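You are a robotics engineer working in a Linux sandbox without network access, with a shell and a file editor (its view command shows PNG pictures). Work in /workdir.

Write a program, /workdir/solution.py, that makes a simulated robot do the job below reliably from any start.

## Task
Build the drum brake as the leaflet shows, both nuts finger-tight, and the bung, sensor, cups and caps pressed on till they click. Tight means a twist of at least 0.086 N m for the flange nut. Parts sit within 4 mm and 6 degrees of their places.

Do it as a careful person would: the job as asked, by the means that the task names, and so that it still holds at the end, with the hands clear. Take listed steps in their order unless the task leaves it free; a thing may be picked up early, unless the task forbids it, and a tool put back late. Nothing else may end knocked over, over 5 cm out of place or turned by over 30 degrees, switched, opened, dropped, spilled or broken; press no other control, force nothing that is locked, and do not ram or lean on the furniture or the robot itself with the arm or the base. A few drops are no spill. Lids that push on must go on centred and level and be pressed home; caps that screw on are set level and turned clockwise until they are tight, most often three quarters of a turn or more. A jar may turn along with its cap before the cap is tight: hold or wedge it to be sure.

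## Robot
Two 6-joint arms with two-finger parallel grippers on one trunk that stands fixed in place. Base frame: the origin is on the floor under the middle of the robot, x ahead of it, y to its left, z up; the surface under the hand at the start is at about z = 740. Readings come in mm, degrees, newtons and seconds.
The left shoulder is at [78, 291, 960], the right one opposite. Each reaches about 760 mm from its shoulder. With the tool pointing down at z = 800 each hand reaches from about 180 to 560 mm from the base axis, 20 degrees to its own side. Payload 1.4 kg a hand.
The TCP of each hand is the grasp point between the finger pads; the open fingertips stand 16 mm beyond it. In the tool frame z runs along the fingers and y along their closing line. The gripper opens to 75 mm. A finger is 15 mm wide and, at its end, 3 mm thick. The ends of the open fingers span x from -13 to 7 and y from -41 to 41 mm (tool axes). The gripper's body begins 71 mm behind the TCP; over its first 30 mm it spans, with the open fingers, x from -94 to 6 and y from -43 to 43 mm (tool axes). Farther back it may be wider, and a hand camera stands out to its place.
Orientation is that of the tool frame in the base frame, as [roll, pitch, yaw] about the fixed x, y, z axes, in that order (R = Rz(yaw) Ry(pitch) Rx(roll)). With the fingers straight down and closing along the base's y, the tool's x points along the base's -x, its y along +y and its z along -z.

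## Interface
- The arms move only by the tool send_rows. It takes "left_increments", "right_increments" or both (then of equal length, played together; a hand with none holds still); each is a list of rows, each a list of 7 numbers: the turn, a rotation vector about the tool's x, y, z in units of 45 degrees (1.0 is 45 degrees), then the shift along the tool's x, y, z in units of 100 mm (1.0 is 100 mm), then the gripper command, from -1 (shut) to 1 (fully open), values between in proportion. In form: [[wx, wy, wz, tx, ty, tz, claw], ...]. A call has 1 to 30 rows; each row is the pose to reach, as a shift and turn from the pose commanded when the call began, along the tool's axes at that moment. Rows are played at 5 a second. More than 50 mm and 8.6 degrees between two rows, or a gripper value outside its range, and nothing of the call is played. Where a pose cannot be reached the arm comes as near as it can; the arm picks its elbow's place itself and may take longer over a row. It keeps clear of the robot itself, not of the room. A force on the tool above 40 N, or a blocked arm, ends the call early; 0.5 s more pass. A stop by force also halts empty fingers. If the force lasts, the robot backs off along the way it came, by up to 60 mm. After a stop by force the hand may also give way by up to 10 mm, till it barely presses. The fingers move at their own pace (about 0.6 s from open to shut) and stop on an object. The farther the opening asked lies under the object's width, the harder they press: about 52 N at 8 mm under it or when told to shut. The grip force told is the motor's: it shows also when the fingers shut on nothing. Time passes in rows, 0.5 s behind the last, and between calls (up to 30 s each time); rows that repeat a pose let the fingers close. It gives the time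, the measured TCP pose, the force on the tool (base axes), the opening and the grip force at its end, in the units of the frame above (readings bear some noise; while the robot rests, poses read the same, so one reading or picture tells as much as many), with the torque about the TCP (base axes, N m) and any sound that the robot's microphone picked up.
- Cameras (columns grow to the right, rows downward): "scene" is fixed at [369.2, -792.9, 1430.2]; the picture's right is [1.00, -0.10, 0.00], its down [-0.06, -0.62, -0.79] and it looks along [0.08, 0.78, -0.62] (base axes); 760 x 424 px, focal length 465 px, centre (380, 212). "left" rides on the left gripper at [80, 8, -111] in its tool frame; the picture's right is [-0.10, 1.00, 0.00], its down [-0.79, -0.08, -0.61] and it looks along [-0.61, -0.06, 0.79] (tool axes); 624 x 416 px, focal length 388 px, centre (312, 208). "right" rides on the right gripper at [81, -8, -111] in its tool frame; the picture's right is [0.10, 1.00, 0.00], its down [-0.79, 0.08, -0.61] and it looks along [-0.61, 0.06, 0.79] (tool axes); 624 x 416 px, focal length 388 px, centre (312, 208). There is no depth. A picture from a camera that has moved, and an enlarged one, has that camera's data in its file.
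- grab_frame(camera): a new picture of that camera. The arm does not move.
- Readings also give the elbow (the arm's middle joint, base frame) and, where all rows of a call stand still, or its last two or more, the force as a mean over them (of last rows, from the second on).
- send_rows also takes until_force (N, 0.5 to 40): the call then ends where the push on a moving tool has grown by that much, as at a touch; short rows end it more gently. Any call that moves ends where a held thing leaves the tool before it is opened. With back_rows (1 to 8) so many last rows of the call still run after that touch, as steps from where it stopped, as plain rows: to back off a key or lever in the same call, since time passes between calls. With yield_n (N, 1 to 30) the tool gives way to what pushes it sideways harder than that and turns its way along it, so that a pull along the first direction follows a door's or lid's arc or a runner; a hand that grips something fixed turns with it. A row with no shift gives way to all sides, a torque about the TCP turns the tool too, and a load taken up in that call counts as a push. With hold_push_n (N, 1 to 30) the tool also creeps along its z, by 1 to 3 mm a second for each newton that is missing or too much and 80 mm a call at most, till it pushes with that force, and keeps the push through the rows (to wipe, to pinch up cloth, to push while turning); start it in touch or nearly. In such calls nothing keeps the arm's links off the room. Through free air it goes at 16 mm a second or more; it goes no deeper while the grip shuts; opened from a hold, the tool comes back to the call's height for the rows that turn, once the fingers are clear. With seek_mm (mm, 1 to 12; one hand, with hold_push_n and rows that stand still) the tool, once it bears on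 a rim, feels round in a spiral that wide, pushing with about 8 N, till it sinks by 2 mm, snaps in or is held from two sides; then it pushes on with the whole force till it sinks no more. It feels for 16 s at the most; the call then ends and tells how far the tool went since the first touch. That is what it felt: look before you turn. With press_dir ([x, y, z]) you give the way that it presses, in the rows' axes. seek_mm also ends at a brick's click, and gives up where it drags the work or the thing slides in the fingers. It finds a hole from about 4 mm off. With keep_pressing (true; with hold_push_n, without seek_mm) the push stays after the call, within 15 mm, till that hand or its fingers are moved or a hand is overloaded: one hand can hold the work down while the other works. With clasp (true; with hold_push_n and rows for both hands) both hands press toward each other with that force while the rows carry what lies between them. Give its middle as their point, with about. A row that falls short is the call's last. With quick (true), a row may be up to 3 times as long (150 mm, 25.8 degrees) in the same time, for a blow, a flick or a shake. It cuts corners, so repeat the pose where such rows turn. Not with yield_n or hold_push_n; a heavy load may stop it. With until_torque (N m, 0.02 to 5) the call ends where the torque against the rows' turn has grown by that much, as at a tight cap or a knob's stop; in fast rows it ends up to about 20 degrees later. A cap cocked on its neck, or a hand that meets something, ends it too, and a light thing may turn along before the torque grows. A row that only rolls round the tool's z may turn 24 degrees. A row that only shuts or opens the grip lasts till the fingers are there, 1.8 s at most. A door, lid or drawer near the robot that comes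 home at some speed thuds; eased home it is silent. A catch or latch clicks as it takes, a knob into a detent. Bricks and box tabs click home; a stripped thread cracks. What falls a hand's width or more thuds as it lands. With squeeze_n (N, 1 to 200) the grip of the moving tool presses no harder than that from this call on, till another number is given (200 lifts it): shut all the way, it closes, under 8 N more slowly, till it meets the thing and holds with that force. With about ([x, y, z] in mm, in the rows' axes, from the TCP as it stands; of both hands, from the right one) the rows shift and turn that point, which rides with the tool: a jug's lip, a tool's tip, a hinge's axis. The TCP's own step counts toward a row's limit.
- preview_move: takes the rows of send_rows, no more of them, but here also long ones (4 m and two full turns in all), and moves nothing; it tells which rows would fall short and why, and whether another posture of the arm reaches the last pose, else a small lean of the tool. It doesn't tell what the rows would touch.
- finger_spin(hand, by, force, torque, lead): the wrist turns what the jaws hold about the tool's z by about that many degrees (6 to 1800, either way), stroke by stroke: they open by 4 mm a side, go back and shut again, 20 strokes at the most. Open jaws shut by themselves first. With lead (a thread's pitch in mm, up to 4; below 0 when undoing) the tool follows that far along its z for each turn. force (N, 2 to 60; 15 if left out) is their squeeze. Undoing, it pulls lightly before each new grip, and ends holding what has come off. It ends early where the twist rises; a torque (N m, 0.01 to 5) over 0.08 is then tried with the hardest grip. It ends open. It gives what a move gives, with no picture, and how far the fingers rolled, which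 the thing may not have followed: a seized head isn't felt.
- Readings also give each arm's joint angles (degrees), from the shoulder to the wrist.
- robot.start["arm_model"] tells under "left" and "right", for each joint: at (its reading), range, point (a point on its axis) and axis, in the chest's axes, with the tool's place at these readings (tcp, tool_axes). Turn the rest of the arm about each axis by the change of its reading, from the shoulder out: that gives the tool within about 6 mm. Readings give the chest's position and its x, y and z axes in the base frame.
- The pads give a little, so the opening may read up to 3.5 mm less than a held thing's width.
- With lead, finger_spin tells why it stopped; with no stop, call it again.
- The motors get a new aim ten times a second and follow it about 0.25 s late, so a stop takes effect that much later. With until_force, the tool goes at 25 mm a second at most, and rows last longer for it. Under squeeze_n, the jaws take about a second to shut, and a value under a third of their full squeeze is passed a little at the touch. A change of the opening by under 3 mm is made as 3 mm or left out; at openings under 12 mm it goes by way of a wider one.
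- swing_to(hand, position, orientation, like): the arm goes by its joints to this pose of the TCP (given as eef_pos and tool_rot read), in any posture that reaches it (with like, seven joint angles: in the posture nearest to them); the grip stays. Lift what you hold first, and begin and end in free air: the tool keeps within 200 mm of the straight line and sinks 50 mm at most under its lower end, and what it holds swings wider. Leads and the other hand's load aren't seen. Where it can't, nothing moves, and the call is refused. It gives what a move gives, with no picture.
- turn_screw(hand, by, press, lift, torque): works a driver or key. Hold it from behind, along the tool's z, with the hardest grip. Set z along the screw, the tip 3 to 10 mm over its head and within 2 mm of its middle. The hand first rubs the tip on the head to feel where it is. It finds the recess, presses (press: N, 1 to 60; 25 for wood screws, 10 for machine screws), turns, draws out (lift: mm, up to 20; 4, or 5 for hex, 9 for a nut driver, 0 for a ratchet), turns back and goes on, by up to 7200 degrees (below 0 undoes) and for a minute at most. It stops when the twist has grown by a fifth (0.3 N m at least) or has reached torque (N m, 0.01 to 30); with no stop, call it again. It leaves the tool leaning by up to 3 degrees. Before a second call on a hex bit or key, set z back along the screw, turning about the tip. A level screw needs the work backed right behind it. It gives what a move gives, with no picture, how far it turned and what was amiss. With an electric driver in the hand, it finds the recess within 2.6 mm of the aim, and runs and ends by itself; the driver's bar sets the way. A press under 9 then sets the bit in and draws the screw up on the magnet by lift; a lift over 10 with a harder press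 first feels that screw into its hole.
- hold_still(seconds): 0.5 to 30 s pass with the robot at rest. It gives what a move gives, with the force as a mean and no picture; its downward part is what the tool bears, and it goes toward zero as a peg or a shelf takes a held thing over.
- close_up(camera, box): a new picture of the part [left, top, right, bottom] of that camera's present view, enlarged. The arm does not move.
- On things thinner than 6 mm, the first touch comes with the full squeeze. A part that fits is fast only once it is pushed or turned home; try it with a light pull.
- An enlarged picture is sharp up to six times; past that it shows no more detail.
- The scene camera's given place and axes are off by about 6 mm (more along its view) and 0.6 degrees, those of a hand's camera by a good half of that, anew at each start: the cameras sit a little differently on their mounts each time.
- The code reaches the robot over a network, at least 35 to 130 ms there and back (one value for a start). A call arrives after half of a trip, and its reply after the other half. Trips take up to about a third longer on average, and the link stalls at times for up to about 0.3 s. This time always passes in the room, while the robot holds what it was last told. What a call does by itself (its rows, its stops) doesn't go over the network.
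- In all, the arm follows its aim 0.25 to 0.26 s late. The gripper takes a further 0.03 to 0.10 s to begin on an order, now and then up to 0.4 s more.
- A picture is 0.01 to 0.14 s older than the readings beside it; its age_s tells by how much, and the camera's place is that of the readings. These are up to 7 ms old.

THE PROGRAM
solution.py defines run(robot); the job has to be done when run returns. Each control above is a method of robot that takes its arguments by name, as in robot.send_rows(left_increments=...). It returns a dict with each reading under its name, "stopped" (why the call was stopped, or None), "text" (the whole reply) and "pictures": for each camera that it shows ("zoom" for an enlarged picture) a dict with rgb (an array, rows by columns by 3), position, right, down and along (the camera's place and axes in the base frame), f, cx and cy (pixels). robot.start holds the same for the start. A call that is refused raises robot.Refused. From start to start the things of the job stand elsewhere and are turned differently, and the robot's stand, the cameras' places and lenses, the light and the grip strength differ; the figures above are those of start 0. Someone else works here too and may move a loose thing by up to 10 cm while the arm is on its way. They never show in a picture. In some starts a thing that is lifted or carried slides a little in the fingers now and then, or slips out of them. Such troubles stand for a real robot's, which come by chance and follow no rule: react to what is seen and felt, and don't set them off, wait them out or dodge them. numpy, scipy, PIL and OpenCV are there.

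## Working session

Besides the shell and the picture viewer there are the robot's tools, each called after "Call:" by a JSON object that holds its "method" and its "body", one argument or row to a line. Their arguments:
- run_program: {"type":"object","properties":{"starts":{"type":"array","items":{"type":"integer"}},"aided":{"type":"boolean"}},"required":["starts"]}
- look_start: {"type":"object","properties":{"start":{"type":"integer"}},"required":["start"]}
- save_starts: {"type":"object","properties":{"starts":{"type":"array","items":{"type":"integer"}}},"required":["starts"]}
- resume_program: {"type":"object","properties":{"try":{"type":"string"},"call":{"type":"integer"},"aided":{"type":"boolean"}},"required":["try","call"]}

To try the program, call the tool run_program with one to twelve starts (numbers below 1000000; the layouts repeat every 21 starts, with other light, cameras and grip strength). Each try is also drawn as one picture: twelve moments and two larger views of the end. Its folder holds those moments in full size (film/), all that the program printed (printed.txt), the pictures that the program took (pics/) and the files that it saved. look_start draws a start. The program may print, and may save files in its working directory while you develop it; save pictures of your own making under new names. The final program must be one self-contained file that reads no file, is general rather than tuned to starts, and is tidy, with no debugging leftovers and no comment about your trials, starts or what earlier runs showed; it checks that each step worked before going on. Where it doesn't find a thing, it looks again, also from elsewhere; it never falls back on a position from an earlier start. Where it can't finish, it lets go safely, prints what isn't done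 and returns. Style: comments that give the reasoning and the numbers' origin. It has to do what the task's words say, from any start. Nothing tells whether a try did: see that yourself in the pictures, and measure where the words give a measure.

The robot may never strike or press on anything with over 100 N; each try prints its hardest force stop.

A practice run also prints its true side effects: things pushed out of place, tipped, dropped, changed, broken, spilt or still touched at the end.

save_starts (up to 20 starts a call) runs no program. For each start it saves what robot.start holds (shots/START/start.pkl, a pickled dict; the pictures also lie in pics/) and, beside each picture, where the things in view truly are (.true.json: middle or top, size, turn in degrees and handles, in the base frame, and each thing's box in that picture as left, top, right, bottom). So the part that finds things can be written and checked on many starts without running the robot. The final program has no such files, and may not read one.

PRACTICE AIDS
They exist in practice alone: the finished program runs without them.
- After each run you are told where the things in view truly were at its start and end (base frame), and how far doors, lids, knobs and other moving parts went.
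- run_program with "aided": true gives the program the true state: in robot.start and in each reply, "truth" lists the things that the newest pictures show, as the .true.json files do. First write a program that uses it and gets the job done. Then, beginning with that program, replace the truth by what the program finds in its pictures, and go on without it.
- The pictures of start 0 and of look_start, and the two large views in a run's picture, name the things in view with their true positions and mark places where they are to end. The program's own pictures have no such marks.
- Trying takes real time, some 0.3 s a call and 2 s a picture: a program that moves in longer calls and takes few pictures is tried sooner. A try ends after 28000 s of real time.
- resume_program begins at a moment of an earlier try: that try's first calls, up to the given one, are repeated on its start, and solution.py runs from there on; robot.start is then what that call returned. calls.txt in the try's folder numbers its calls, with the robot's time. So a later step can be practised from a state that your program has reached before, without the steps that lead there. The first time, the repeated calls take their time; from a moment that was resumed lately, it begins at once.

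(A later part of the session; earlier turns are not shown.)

```bash
cd /workdir/dev; cat src/60_plan*
```

```text
# ---------------------------------------------------------------- choosing a grasp

# The fingertips touch things 2 mm sooner than their pictures suggest.
FEELER = FINGER_RINGS + (FINGER_RINGS[..., 2:] > 0) * 2.0 * UP
FINGER_SIDE = np.r_[FEELER[:, 0], FEELER[::-1, 3]] * (1, 0, 1)
# The gripper's body and the camera on its bracket, as the scene camera shows them, with a little to spare.
HAND_BOXES = [np.array([(x, y, z) for x in xs for y in (-half, half) for z in zs], float)
              for xs, half, zs in (((-98, 12), 69, (-94, -53)), ((-48, 102), 24, (-144, -106)), ((-85, 0), 45, (-240, -90)))]
SIGHT = unit(np.array([-80.0, 0, 127]))   # from the camera to the fingertips
DETOUR = 1.5                              # the cost of putting a thing down on its way


@lru_cache(maxsize=None)
def hand_pieces(shut, opened):
    """Convex hulls round the half of the hand at y > 0, while it opens from one width to another."""
    fingers = [np.concatenate([FEELER[some].reshape(-1, 3) + (0, width / 2, 0) for width in (shut, opened)])
               for some in (slice(3, 6), slice(2, 4), slice(0, 3))]
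    return [(points, np.unique(ConvexHull(points).equations.round(6), axis=0)) for points in fingers + HAND_BOXES]


def clearance(tool, points, shut, opened):
    """The gap between the hand and the table or the points. Heights are known best, so 2 mm less of it will do there."""
    points = apply(inv(tool), points - 2 * UP)
    points[:, 1] = np.abs(points[:, 1])
    gap = 6.0
    for corners, planes in hand_pieces(shut, opened):
        near = points[((points > corners.min(0) - gap) & (points < corners.max(0) + gap)).all(1)]
        lowest = apply(tool, np.r_[corners, corners * (1, -1, 1)])[:, 2].min()
        gap = min(gap, lowest - TABLE + 2, (near @ planes[:, :3].T + planes[:, 3]).max(1).min(initial=gap))
    return gap


@dataclass
class Grasp:
    grip: Grip
    tool: np.ndarray   # in the part's frame
    cost: float

    @property
    def opening(self):
        return min(max(self.grip.width + 8, 14), 75)   # under 12 mm, the fingers would go by way of a wider opening


@lru_cache(maxsize=None)
def grasps_of(kind):
    """Each grip from both sides, with the tool tilted about the closing line: so the arm reaches much farther."""
    grasps = []
    for grip in kind.grips:
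        for tilt in (*range(-44, 61, 4), 50, 54):   # at about 54, the camera meets the table
            tilted = turn(y=180 - tilt)
            a = apply(tilted, FINGER_SIDE)
            b, height = np.roll(a, -1, 0), a[:, 2].min() + grip.sink
            cut = (a[:, 2] > height) != (b[:, 2] > height)
            ends = a[cut, 0] + (height - a[cut, 2]) / (b - a)[cut, 2] * (b - a)[cut, 0]
            middle = np.clip(ends.mean(), a[a[:, 2].argmin(), 0] - 5, a[a[:, 2].argmin(), 0] + 5)
            # A tilted finger may also stop short of the part's middle, to stay clear of what is behind it.
            for side, swing, short in product((0, 180) if kind.symmetry == 1 else (0,), grip.swings, (0, 4) if tilt > 30 else (0,)):
                tool = (shift(*grip.point) @ turn(z=grip.yaw + side) @ turn(x=swing)
                        @ shift(-middle - short, 0, -height) @ tilted)
                grasps.append(Grasp(grip, tool, grip.cost + (tilt / 35) ** 2 + (swing / 20) ** 2 + short / 2))
    return grasps


@dataclass
class Plan:
    cost: float
    arm: Arm
    grasp: Grasp
    goal: np.ndarray
    first: np.ndarray   # the turns of the part's frame that the grasp goes with, where it lies and where it is to go
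    last: np.ndarray
    way_in: np.ndarray  # level steps that take the hand, and then the part, round the plate's rim
    way_out: np.ndarray
    openings: tuple = ()   # of the fingers, at both ends


class Site:
    """One end of a part's way, with what is near it. A fine one needs a steep view and an arm that follows well."""

    def __init__(self, scene, thing, place, fine):
        self.place, self.kind, self.fine = place, thing.kind, fine
        middle = apply(place, thing.kind.middle)
        points = np.concatenate([apply(other.place, other.kind.shape.cloud) for other in scene.things if other is not thing])
        self.points = points[norm(points[:, :2] - middle[:2]) < 150 + thing.kind.size]
        self.own = apply(place, thing.kind.shape.cloud)
        self.ways_in = self.ways_out = [np.zeros(3)]
        if self.own[:, 2].min() < RAILS - 3:
            self.ways_in = np.outer((0, 8, 16, 28, 45), unit((middle - scene.plate.pose[:3, 3]) * (1, 1, 0)))
            self.ways_out = [way for way in self.ways_in if norm((self.own + way - scene.plate.pose[:3, 3])[:, :2]).min() > 116]

    def options(self, arm, grasp):
        """The turns under which the arm can take this grasp here, the easiest first: (strain, turn)."""
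        found = []
        for turned in self.kind.turns():
            tool = self.place @ turned @ grasp.tool
            # A round part that lies on its side is taken with the closing line about level.
            if self.kind.symmetry or abs(self.place[2, 2]) > 0.9 or abs(tool[2, 1]) < 0.14:
                flat = max(np.degrees(np.arccos(-tool[2, :3] @ SIGHT)) - 45, 0) / 10
                found.append((arm.strain(tool) + flat ** 2 if self.fine else arm.strain(tool, 9) / 2, turned))
        return sorted((one for one in found if one[0] < np.inf), key=lambda one: one[0])

    def best(self, options, grasp, bound):
        """The cheapest of these options that leaves room for the hand: (cost, turn, way in, way out)."""
        def price(gap):
            return max(4.5 - gap, 0) ** 2 / 4 if gap > 1.5 else np.inf

        def easiest(tool, ways, shut, opened, past_it):
            best, there = (np.inf, None), clearance(tool, self.points, shut, opened)
            for way in ways:
                if norm(way) / 40 + price(there) >= best[0]:
                    break
                steps = [shift(*way * share + lift * UP) @ tool for share, lift in ((0.5, 0), (1, 1), (1, 10), (1, 22), (1, 36))]
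                gap = min(there, *(clearance(step, self.points, shut, opened) for step in steps))
                if past_it and way.any():
                    gap = min(gap, *(clearance(step, self.own, opened, opened + 0.1) for step in steps))
                best = min(best, (norm(way) / 40 + price(gap), way), key=lambda one: one[0])
            return best

        best, width, opening = (bound, None, None, None), grasp.grip.width, grasp.opening
        for strain, turned in options:
            tool = self.place @ turned @ grasp.tool
            if (strain < best[0] and strain + 2 * price(clearance(tool, self.points, width + 2, opening)) < best[0]
                    and clearance(tool, self.own, opening, opening + 0.1) > 2):
                cost_in, way_in = easiest(tool, self.ways_in, width + 2, opening, True)
                cost_out, way_out = (easiest(tool, self.ways_out, width, width + 2, False) if len(self.ways_in) > 1
                                     else (cost_in, way_in))
                if strain + cost_in + cost_out < best[0]:
                    best = strain + cost_in + cost_out, turned, way_in, way_out
        return best

    def opening(self, grasp, turned, way):
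        """The widest opening that there is room for: the soft arm strays by up to 6 mm on its way down and up."""
        tool, openings = self.place @ turned @ grasp.tool, [min(grasp.opening + more, 75) for more in (12, 8, 4, 0)]
        steps = [tool] + [shift(*way + lift * UP) @ tool for lift in (1, 10, 22, 36)]
        gaps = [min(clearance(step, self.points, grasp.grip.width + 2, opening) for step in steps) for opening in openings]
        return next(opening for opening, gap in zip(openings, gaps) if gap > min(gaps[-1], 5) - 0.3)


def plan_move(scene, thing, first, last, fine, bound=np.inf):
    """The best plan to take a thing from one place to another with one grasp; None if there is none under the bound."""
    sites, tries = [Site(scene, thing, first, False), Site(scene, thing, last, fine)], []
    for arm in scene.arms:
        for grasp in grasps_of(thing.kind):
            puts = grasp.cost < bound and sites[1].options(arm, grasp)
            picks = puts and grasp.cost + puts[0][0] < bound and sites[0].options(arm, grasp)
            if picks:
                tries.append((grasp.cost + picks[0][0] + puts[0][0], arm, grasp, picks, puts))
    best = None
    for least, arm, grasp, picks, puts in sorted(tries, key=lambda one: one[0]):
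        if least >= bound:
            break
        put = sites[1].best(puts, grasp, bound - grasp.cost - picks[0][0])
        pick = put if put[1] is None else sites[0].best(picks, grasp, bound - grasp.cost - put[0])
        if pick[1] is not None:
            bound = grasp.cost + pick[0] + put[0]
            best = Plan(bound, arm, grasp, last, pick[1], put[1], pick[2], pick[3])
    if best:
        best.openings = sites[0].opening(best.grasp, best.first, best.way_in), sites[1].opening(best.grasp, best.last, 0)
    return best


def free_places(scene, thing):
    """Poses for a thing on the table in front of the plate, where both arms get at it: the roomiest for each heading."""
    kind = thing.kind
    others = KDTree(np.concatenate([apply(other.place, other.kind.shape.cloud[::5])[:, :2]
                                    for other in scene.things if other is not thing]))
    for yaw in (0, 45, -45, 90, -90) if kind.size > 20 else (0,):
        places = []
        for x, y in product(range(320, 441, 20), range(-160, 221, 20)):
            place = shift(x, y) @ turn(z=yaw) @ shift(*-kind.middle[:2]) @ kind.rest(0, TABLE)
            own = apply(place, kind.shape.corners)[:, :2]
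            room = others.query(np.r_[own, [(x, y)]])[0].min()
            if room > 15 and own[:, 0].min() > NEAR_EDGE + 30:
                places.append((min(room, 45) - abs(y) / 10 - abs(x - 370) / 10, place))
        if places:
            yield max(places, key=lambda one: one[0])[1]


def plan_step(scene, thing, seat):
    """The plan for a thing's next move: to its seat, or to a place from which it gets there much better."""
    best = plan_move(scene, thing, thing.pose, seat, True)
    bound = best.cost if best else np.inf
    # The cover is too flat, and the strut too uneven, to be taken well from the bare table.
    for place in free_places(scene, thing) if bound > DETOUR + 1 and not (best and thing.kind in (COVER, STRUT)) else ():
        second = plan_move(scene, thing, place, seat, True, bound - DETOUR)
        first = second and plan_move(scene, thing, thing.pose, place, False, 4 * (bound - DETOUR - second.cost))
        if first:
            best, bound = first, DETOUR + second.cost + first.cost / 4
            best.cost = bound
    return best
```

```bash
cd /workdir/dev; cat src/50_scene*; cat src/20_parts*
```

```text
# ---------------------------------------------------------------- the things on the table

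NEAR_EDGE = 270.0   # the table begins a little beyond this x
LEAFLET = 145.0     # the leaflet's foot is at least this far behind the plate's middle


class Thing:
    """One thing. Its pose is in the base frame, or in the tool's frame while a hand holds it."""

    def __init__(self, belief, kind):
        self.belief, self.kind, self.pose = belief, kind, np.eye(4)
        self.holder = self.seat = None
        self.rows = belief.join(self, np.eye(6))

    def restart(self, pose, *sigmas):
        """Forgets what was known. The sigmas are along and about the axes that the pose is given in."""
        self.pose, rot = pose, block_diag(pose[:3, :3], pose[:3, :3])
        self.belief.tie(self.rows, np.zeros((6, len(self.belief.cov))), rot.T @ spread(*sigmas) @ rot)

    def correct(self, change):
        self.pose = self.pose @ from_twist(change)

    @property
    def place(self):
        return self.holder.tool @ self.pose if self.holder else self.pose

    @property
    def middle(self):
        return apply(self.place, self.kind.middle)

    @property
    def corners(self):
        return apply(self.place, self.kind.shape.corners)

    def slope(self):
        """How its place changes with the filter's errors."""
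        own = self.belief.widen(self.rows, np.eye(6))
        return own + carry(inv(self.pose)) @ self.holder.slope() if self.holder else own

    def doubt(self, *sigmas):
        """Allows for its having moved, along and about its own axes."""
        self.belief.cov[self.rows, self.rows] += spread(*sigmas)


@dataclass
class Sighting:
    kind: Kind
    place: np.ndarray
    score: float
    view: int     # tells the pictures apart

    @property
    def middle(self):
        return apply(self.place, self.kind.middle)


class Scene:
    """Finds the things and keeps track of them."""

    def __init__(self, robot):
        self.belief, self.things, self.plate, self.views = Belief(), [], None, 0
        self.arms = [Arm(robot, side, self.belief) for side in AXES]

    def add(self, kind, pose, *sigmas):
        self.things.append(Thing(self.belief, kind))
        self.things[-1].restart(pose, *sigmas)
        return self.things[-1]

    def around(self, arm, middle, size, *but):
        """All that may hide, or lie behind, something at this place, in the camera's frame."""
        back, shape = inv(arm.camera), arm.hand()
        aim = apply(back, middle)
        for thing in self.things:
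            other = apply(back, thing.middle)
            reach = size / norm(aim) + thing.kind.size / norm(other)
            if thing not in but and norm(unit(other) - unit(aim)) < 1.2 * reach:
                shape += thing.kind.shape.plain().at(back @ thing.place)
        return shape

    def measure(self, arm, picture, thing, maybe=None, least=0.4):
        """Fits a thing to a picture and, if it is there, learns from that. Tells the fit's quality.

        Maybe it has moved, by about so many mm and degrees: that is believed only if it makes for a better fit."""
        pose, size = inv(arm.camera) @ thing.place, norm(thing.kind.shape.corners - thing.kind.middle).mean()
        slope = thing.slope() - carry(inv(thing.place) @ arm.tool) @ arm.slope()
        # The model and the picture's blur put an outline off by a little, which tells most on the distance.
        ray = pose[:3, 3] @ pose[:3, :3]
        blurred = 0.06 + 0.2 * norm(ray) / picture.focal
        noise = spread(*[0.08] * 3, *[0.1 + np.degrees(blurred / size)] * 3)
        noise[:3, :3] += np.outer(ray, ray) * (blurred / size) ** 2
        before = slope @ self.belief.cov @ slope.T + noise
        others = self.around(arm, thing.middle, 1.3 * size, thing)
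        fit = fit_shape(picture, thing.kind.shape, pose, before, others)
        if fit and maybe:
            moved = fit_shape(picture, thing.kind.shape, pose, before + spread(*maybe), others)
            if moved and moved.quality > max(fit.quality + 0.05, least) and moved.length > 0.7 * fit.length:
                thing.doubt(*maybe)
                fit, before = moved, before + spread(*maybe)
        if fit and fit.quality > least:
            self.belief.learn(slope, to_twist(inv(pose) @ fit.pose), before, np.linalg.inv(np.linalg.inv(before) + fit.information))
        return fit.quality if fit else 0.0

    def look(self, arm, things, points=None, maybe=None):
        """Measures things in one picture, which is enlarged round the points, if there are any. Tells how well the last
        thing fits, which is the one that may have moved."""
        picture = arm.picture() if points is None else arm.picture_of(points)
        for thing in things[:-1]:
            self.measure(arm, picture, thing)
        return self.measure(arm, picture, things[-1], maybe)

    def viewpoint(self, arm, point, distance, tilt=-15, sideways=0, roll=0, beyond=0.3):
        """A pose from which the camera sees a point just beyond the fingertips, as steeply as the arm can."""
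        ahead = apply(arm.mount, distance * unit(np.array([0, -beyond, 1])))
        x, y, _ = point - AXES[arm.side]
        for tilt in range(tilt, 56, 5):
            goal = (shift(*point) @ turn(z=np.degrees(np.arctan2(y, x))) @ turn(y=-tilt) @ turn(x=sideways)
                    @ turn(z=roll) @ turn(y=180) @ shift(*-ahead))
            if arm.strain(goal) < 3:
                return goal
        return None

    def park(self, arm):
        """Draws an arm back to its own side, clear of the other one and of the table."""
        x, y, _ = AXES[arm.side]
        arm.travel(shift(x + 230, 1.25 * y, TABLE + 190) @ turn(z=0.06 * y) @ turn(y=180))

    def find_plate(self, arm, picture):
        """Looks for the round plate, then for its turn. It stands level at a known height."""
        hidden = picture.covered(arm.hand())
        wanted = (hidden == 0) & (self.on_table(arm, picture)[..., 0] > NEAR_EDGE)
        for place in propose(picture, arm.camera, DISH, shift(z=FLOOR), "table", wanted, hidden, 1):
            fits = [fit_shape(picture, PLATE.shape, inv(arm.camera) @ shift(*place[:3, 3]) @ turn(z=yaw),
                              spread(4, 4, 8, 2.5, 2.5, 8), arm.hand()) for yaw in range(0, 360, 20)]
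            fit = max(filter(None, fits), key=lambda fit: fit.quality, default=None)
            if fit and fit.quality > 0.45:
                place = arm.camera @ fit.pose
                self.plate = self.add(PLATE, shift(*place[:2, 3], FLOOR) @ turn(z=heading(place)), 20, 20, 0.3, 0.05, 0.05, 4)

    def on_table(self, arm, picture):
        """Where each pixel's ray meets the table; nowhere, if it is too flat."""
        rays = unit(picture.rays(np.dstack(np.meshgrid(*map(np.arange, picture.size))))) @ arm.camera[:3, :3].T
        return np.where(rays[..., 2:] < -0.45, arm.camera[:3, 3] + rays * (TABLE - arm.camera[2, 3]) / rays[..., 2:], -np.inf)

    def search(self, arm, picture, wishes):
        """Sightings of parts, for wishes of (kind, angle it is tipped by, ground it lies on)."""
        camera, sightings = arm.camera, []
        hidden = cv2.dilate(picture.covered(arm.hand()), np.ones((5, 5), np.uint8))
        points = self.on_table(arm, picture)
        wanted = (points[..., 0] > NEAR_EDGE) & (hidden + picture.covered(PLATE.shape.at(inv(camera) @ self.plate.pose)) == 0)
        # The leaflet stands behind the plate and shows all parts, but none in strong colours at its true size.
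        behind = (points[..., 0] > self.plate.pose[0, 3] + LEAFLET) & (np.abs(points[..., 1] - self.plate.pose[1, 3]) < 330)
        for kind, tipped, ground in wishes:
            rest = kind.rest(tipped, RAILS if ground == "tray" else TABLE)
            allowed = wanted & ~behind if kind.paint in ("metal", "grey", "brown") else wanted
            for place in propose(picture, camera, kind, rest, ground, allowed, hidden, len(kind.seats) + 1 + (kind.paint == "metal")):
                others = self.around(arm, apply(place, kind.middle), kind.size, *[one for one in self.things if one.kind.seats])
                fit = fit_shape(picture, kind.shape, inv(camera) @ place, spread(1, 1, 1.5, 0.7, 0.7, 1.5), others, ground)
                edges = fit and Edges(picture, kind.shape, fit.pose, others, 200, ground)
                if edges and len(edges) > 12:
                    found = camera @ fit.pose @ inv(rest)
                    sightings.append(Sighting(kind, shift(*found[:2, 3]) @ turn(z=heading(found)) @ rest,
                                              edges.agreement(picture, fit.pose[None], 1.0, 200)[0], self.views))
        self.views += 1
        return sightings


def choose(sightings, counts):
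    """The best sightings that don't get in each other's way, so many of each kind at most."""
    def worth(one):
        """A true thing shows at the same place from elsewhere, too."""
        again = [other.score for other in sightings
                 if other.kind is one.kind and other.view != one.view and norm(other.middle - one.middle) < 12]
        return one.score + 0.15 * max(again, default=0)

    chosen = []
    for one in sorted(sightings, key=worth, reverse=True):
        rivals = [other for other in chosen if TRAY not in (one.kind, other.kind) and one.kind.in_tray == other.kind.in_tray]
        free = all(norm(other.middle - one.middle) > (12 if other.view == one.view else 20) and not
                   (one.kind.size > 60 < other.kind.size and one.kind.paint == other.kind.paint and norm(other.middle - one.middle) < 50)
                   for other in rivals)
        if free and one.score > 0.35 and sum(other.kind is one.kind for other in chosen) < counts.get(one.kind, 0):
            chosen.append(one)
    return chosen


# ---------------------------------------------------------------- the brake's parts
# All sizes were measured in enlarged pictures of the parts, the seats in the leaflet's drawings. The plate's frame
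# has its origin in the middle of the plate's floor and its x axis towards the wheel cylinder's socket.

TABLE = 740.0            # the table's height, as the task gives it
FLOOR = TABLE + 28.0     # the plate's floor, on its pedestal
RAILS = TABLE + 13.0     # the top of the rails that flat parts lie on in the tray
ALONG_Y = turn(x=-90)    # lays a turned piece down


def shade(radius):
    """The darkness at the bottom of a deep hole."""
    return lathe([(radius, 0.8), (0, 0.8)], "dark").plain()


def dish_shape():
    return (lathe([(113, -5.3), (113, 8.2), (110.7, 8.2), (110.7, 0), (0, 0)], "post dark post dark", count=72)
            + lathe([(15.7, 0), (15.7, 4.3), (0, 4.3)], "metal light", count=36))


def plate_shape():
    shape = dish_shape()
    for x, y, outer, inner, top in ((-27, 29, 11, 7.15, 12.2), (-24, -22, 10, 6.2, 6.2)):
        shape += lathe([(outer, 0), (outer, top - 0.5), (outer - 0.5, top), (inner + 1.25, top), (inner, top - 1.25),
                        (inner, 0)], "dark light light light dark", x, y, creases=(1, 4))
    side = pin(-78, 15, 4, 0, 37) + pin(0, 79, 2.5, 0, 41)
    for x, y in ((-77, 34), (-12, 62), (72, 48)):
        side += lathe([(4.8, 0), (4.8, 14), (3.8, 15), (0, 15)], "post post dark", x, y, 18, (0, 2))
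    outer, inner = oblong(33, 35, x=72), oblong(26.8, 28.8, x=72)
    socket = loft([level(outer, 0), level(outer, 6), level(inner, 6), level(inner, 0)], "dark light dark", (1, 2))
    pedestal = slab(oblong(84, 254), -28, -22, "grey") + sum(
        lathe([(7, -22), (7, -16), (0, -16)], "metal", x, y, 6) for x in (-31, 31) for y in (-115, 115))
    return shape + side + side.mirrored() + socket + pedestal.plain()


def tray_shape():
    return slab(oblong(194, 120), 0, 3, "tray") + sum(
        slab(oblong(192, 5, y=y), 3, 13, "tray") for y in (-56.5, -14, 14, 56.5))


def cylinder_shape():
    end = [(0, -38), (4, -38), (5, -37), (5, -33), (9.9, -33), (13.6, -24), (13, -24)]
    body = lathe(end + [(r, -z) for r, z in end[::-1]],
                 "metal metal metal black black black grey black black black metal metal metal",
                 count=32, creases=(1, 4, 5, 8, 9, 12))
    return body.at(shift(z=20.4) @ ALONG_Y) + slab(oblong(26, 28, 1), 0, 10, "grey")


def shoe_shape(third_pin):
    """A shoe as it sits on the plate's left side."""
    inner = [(-68, 25.2), (-62, 34), (-45, 36), (-28, 46), (0, 52), (26, 48), (42, 42), (60, 39.1)]
    return (slab(np.r_[arc(93.5, 25.2, 164.2, 25), inner], 15, 18, "web", [(0, 79, 3.15)])
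            + band(93.5, 95.5, 32.2, 147.8, 0, 33, "web") + band(95.5, 100, 35, 145, 1, 32, "brown")
            + pin(48, 60, 3, 18, 30.5) + pin(-57, 44, 3, 18, 29.5) + pin(*third_pin, 3, 18, 26.5))


def nut_shape():
    hexagon = [level(arc(r / np.cos(np.pi / 6), 0, 300, 6), z) for r, z in ((6.4, 1.6), (6.4, 11.4), (6, 11.8), (3.4, 11.8))]
    return (lathe([(0, 0), (8.25, 0), (8.25, 1.6), (6.4, 3)], "metal", creases=(1, 2)) + loft(hexagon, "metal", (1, 2))
            + lathe([(4.8, 11.8), (4.3, 11.8), (4.3, 0)], "metal", creases=(1,)) + shade(4.3))


def pawl_shape():
    outline = np.r_[arc(7.45, -78, 102, 7, 48, 60), [(29.9, 64.6)], arc(6.1, 60, 215, 6, 16, 66), [(11.6, 58), (7.7, 51.2)],
                    arc(4.4, 180, 360, 7, 12.1, 27.2), [(16.4, 48.5), (19.4, 53.7), (24.6, 50.4), (28.3, 49.6)]]
    return slab(outline, 0, 3, "orange", [(48, 60, 3.5), (16, 66, 3.5)]) + pin(28, 57, 3, 3, 15)


def lever_shape():
    outline = np.r_[arc(7.4, -94, 86, 7, 48, -60), [(30, -50), (-28.6, -47)], arc(7.3, 50, 230, 7, -41, -44),
                    [(-36.5, -59.8), (-32.4, -61.6), (29.3, -64.8)]]
    return (slab(outline, 0, 3, "brass", [(48, -60, 3.5), (-32, -54, 3.5)]) + pin(28, -57, 3, 3, 15)
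            + slab(oblong(10, 2.4, 0, -41.3, -41), 3, 13.5, "brass"))


def strut_shape():
    fork = slab([(7, 44.2), (7, 64), (3.9, 64), (3.9, 52.4), (-3.9, 52.4), (-3.9, 64), (-7, 64), (-7, 44.2)], 0, 8, "metal")
    rod = (lathe([(4, -44.2), (4, 44.2)], "metal", creases=())
           + lathe([(4, 24), (9.5, 24), (9.5, 28), (4, 28)], "brass", creases=(1, 2)))
    return rod.at(shift(z=4) @ ALONG_Y) + fork + fork.at(turn(z=180))


def spring_shape(span, coil, paint):
    """A return spring: a close-wound coil between two eyes of round wire."""
    wire = np.insert(arc(1.1, 330, 0, 12, 5.4, 1.1), 1, 0, 1)
    end = (loft([apply(shift(y=span / 2) @ turn(z=angle), wire) for angle in range(0, 361, 20)], paint, ())
           + lathe([(1.1, coil / 2), (1.1, span / 2 - 5.4)], paint, count=12, creases=()).at(shift(z=1.1) @ ALONG_Y))
    body = lathe([(0, -coil / 2), (5.55, -coil / 2), (5.55, coil / 2), (0, coil / 2)], paint, creases=(1, 2))
    return body.at(shift(z=6) @ ALONG_Y) + end + end.mirrored()


@dataclass
class Grip:
    """A way to hold a part, in the part's frame."""
    point: tuple            # midway between the pads
    yaw: float              # 0 closes along y
    width: float
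    sink: float             # how far the fingertips reach below the point
    swings: tuple = (0,)    # turns out of the level that the closing line may take, on a round bar
    cost: float = 0.0       # how much less welcome it is than the best grip


@dataclass(eq=False)
class Kind:
    """One sort of part. Its own frame has its origin on the underside, and the plate's axes when it is seated."""
    name: str
    shape: Shape
    paint: str              # the colour to look for
    symmetry: int = 1       # equal poses in one turn; 0 if it is round
    seats: list = field(default_factory=list)
    travel: float = 0.0     # how far above the seat it first meets its pin or hole
    grips: list = field(default_factory=list)
    clicks: bool = False
    spot: tuple = ()        # where that colour is, if not in the middle
    in_tray: bool = False
    pegs: tuple = ()        # the pins of other parts that it goes onto: their kind, and x and y in the plate's frame
    drop: float = 0.0       # how far above the seat it is let go

    @cached_property
    def middle(self):
        return (self.shape.corners.min(0) + self.shape.corners.max(0)) / 2

    @cached_property
    def size(self):
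        return norm(self.shape.corners - self.middle).max()

    def rest(self, tipped, height):
        """Its pose on a level when it is tipped over by this angle."""
        return shift(z=height - apply(turn(y=tipped), self.shape.corners)[:, 2].min()) @ turn(y=tipped)

    def turns(self, step=15):
        """The turns that leave it looking the same."""
        return [turn(z=angle) for angle in np.arange(0, 360, 360 / self.symmetry if self.symmetry else step)]


def in_place(name, shape, paint, origin, **more):
    """A kind whose shape is given in the plate's frame."""
    return Kind(name, shape.at(shift(-origin[0], -origin[1])), paint, 1, [origin], **more)


def rim_grips(side):
    return [Grip((96.75 * np.cos(np.radians(angle)), side * (96.75 * np.sin(np.radians(angle)) - 70), 27),
                 side * (angle - 90), 6.5, 7, cost=abs(angle - 90) / 15) for angle in range(70, 111, 10)]


def pin_grips(x, y):
    return [Grip((x, y, 10), yaw, 6, 5) for yaw in range(0, 180, 15)]


def bar_grips(z, width, sink, places, swings):
    return [Grip((0, y, z), 90, width, sink, swings, abs(y) / 15) for y in places]


DISH = Kind("plate's round outline", dish_shape(), "dark", 0)
PLATE = Kind("backing plate", plate_shape(), "dark")
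TRAY = Kind("tray", tray_shape(), "tray", 2)
SENSOR = Kind("sensor", lathe([(0, 0), (7, 0), (7, 10), (9.5, 10), (9.5, 25), (8.5, 26), (5, 26), (5, 33.5), (4.4, 34.1), (0, 34.1)],
                              "black black purple purple purple purple metal metal metal", creases=(1, 3, 4, 5, 7, 8)),
              "purple", 0, [(-27, 29, 2)], 10, [Grip((0, 0, 21), 0, 19, 6)], clicks=True)
BUNG = Kind("bung", lathe([(0, 0), (6, 0), (6, 5.2), (9, 5.2), (9, 13.4), (7.5, 15.9), (0, 15.9)], "yellow", creases=(3, 4, 5)),
            "yellow", 0, [(-24, -22, 2)], 4.2, [Grip((0, 0, 11), 0, 18, 4)], clicks=True)
BLOCK = Kind("anchor block", slab(oblong(20, 48, 3), 0, 18, "grey", [(0, 15, 4.3), (0, -15, 4.3)], "dark"), "grey", 2,
             [(-78, 0, 0)], 37, [Grip((0, 0, 12), 90, 20, 7), Grip((0, 0, 12), 0, 48, 7, cost=0.5)])
CYLINDER = Kind("wheel cylinder", cylinder_shape(), "grey", 2, [(72, 0, 0)], 6,
                bar_grips(20.4, 26, 6, (0,), (-24, -12, 0, 12, 24)))
LEADING = in_place("leading shoe", shoe_shape((16, 66)), "brown", (0, 70, 0), travel=26, grips=rim_grips(1),
                   spot=(0, 28, 30))
TRAILING = in_place("trailing shoe", shoe_shape((-32, 54)).mirrored(), "brown", (0, -70, 0), travel=26,
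                    grips=rim_grips(-1), spot=(0, -28, 30))
COVER = Kind("cover plate", slab(oblong(22, 68, 6), 0, 3, "brass", [(0, 15, 4.5), (0, -15, 4.5)]), "brass", 2,
             [(-78, 0, 18)], 19, [Grip((0, 0, 1.5), 90, 22, 4), Grip((0, 0, 1.5), 0, 68, 4, cost=1)], in_tray=True, drop=3.5)
NUT = Kind("flange nut", nut_shape(), "metal", 6, [(-78, 15, 21), (-78, -15, 21)], 16, [Grip((0, 0, 8.5), 0, 13, 3.5)],
           drop=6.5)
GREEN = Kind("hold-down spring", lathe([(8.3, 0.8), (8.3, 13.2), (6.6, 13.2), (6.6, 0.8)], "green") + shade(6.6), "green", 0,
             [(0, 79, 18), (0, -79, 18)], 23, [Grip((0, 0, 8), 0, 16.6, 4)], drop=2)
CUP = Kind("spring cup", lathe([(0, 0), (10.6, 0), (10.6, 2.7), (10.6, 9.1), (9.4, 9.1), (9.4, 4), (3.8, 4), (2.8, 3.2), (2.8, 0)],
                               "metal", count=32, creases=range(2, 9)),
           "metal", 0, [(0, 79, 32), (0, -79, 32)], 9, [Grip((0, 0, 5.5), 0, 21.2, 3.7)], clicks=True)
PAWL = in_place("pawl", pawl_shape(), "orange", (28, 57, 18), travel=12.5, grips=pin_grips(0, 0), in_tray=True,
                pegs=((LEADING, 48, 60), (LEADING, 16, 66)))
LEVER = in_place("handbrake lever", lever_shape(), "brass", (8, -56, 18), travel=12.5, grips=pin_grips(20, -1), in_tray=True,
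                 pegs=((TRAILING, 48, -60), (TRAILING, -32, -54)))
STRUT = Kind("strut", strut_shape(), "brass", 1, [(28, 0, 21)], 12, bar_grips(4, 8, 5, (-10, 0), (-24, -12, 0, 12, 24)),
             spot=(0, 26, 6), in_tray=True, pegs=((PAWL, 28, 57), (LEVER, 28, -57)))
RED = Kind("red spring", spring_shape(120, 62, "red"), "red", 2, [(48, 0, 21)], 9.5,
           bar_grips(6, 11.8, 4, (0,), (-12, 0, 12)) + [Grip((0, 0, 7), 0, 64, 4, cost=2)],
           pegs=((LEADING, 48, 60), (TRAILING, 48, -60)))
BLUE = Kind("blue spring", spring_shape(88, 44, "blue"), "blue", 2, [(-57, 0, 18)], 11.5,
            bar_grips(6, 11.8, 4, (0,), (-12, 0, 12)) + [Grip((0, 0, 7), 0, 46, 4, cost=2)],
            pegs=((LEADING, -57, 44), (TRAILING, -57, -44)))
CAP = Kind("pivot cap", lathe([(0, 0), (7, 0), (7, 9), (6, 10), (0, 10)], "teal", creases=(1, 2, 3)), "teal", 0,
           [(48, 60, 23.2), (48, -60, 23.2)], 7.3, [Grip((0, 0, 6), 0, 14, 3.5)], clicks=True, pegs=RED.pegs)

# The leaflet's order.
STEPS = [SENSOR, BUNG, BLOCK, CYLINDER, LEADING, TRAILING, COVER, NUT, GREEN, CUP, PAWL, LEVER, STRUT, RED, BLUE, CAP]

# ---------------------------------------------------------------- the hand, in the tool's frame

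# Sections through a finger, measured in the hand cameras' pictures: z, x of its front and back, and the distance of its
# outer and inner face from the pad's plane.
FINGER = np.array([(-68, 9.7, -94, 21.5, 2.2), (-52, 9.7, -78, 21.5, 2.2), (-28, 6.8, -46.9, 14.9, 2.4),
                   (-10.5, 6.8, -27.9, 7.5, 0.8), (14.5, 6.7, -6.8, 3.05, 0), (16, 6.8, -4.3, 2.75, 0)])
FINGER_RINGS = np.array([[(front, inner, z), (front, outer, z), (back, outer, z), (back, inner, z)]
                         for z, front, back, outer, inner in FINGER])
FINGER_SHAPE = loft(FINGER_RINGS, "finger", (5,))
BODY_SHAPE = slab(oblong(102, 130, x=-43), -90, -57, "finger").plain()


@lru_cache(maxsize=8)
def hand_shape(width):
    finger = FINGER_SHAPE.at(shift(y=width / 2))
    return finger + finger.mirrored() + BODY_SHAPE
```

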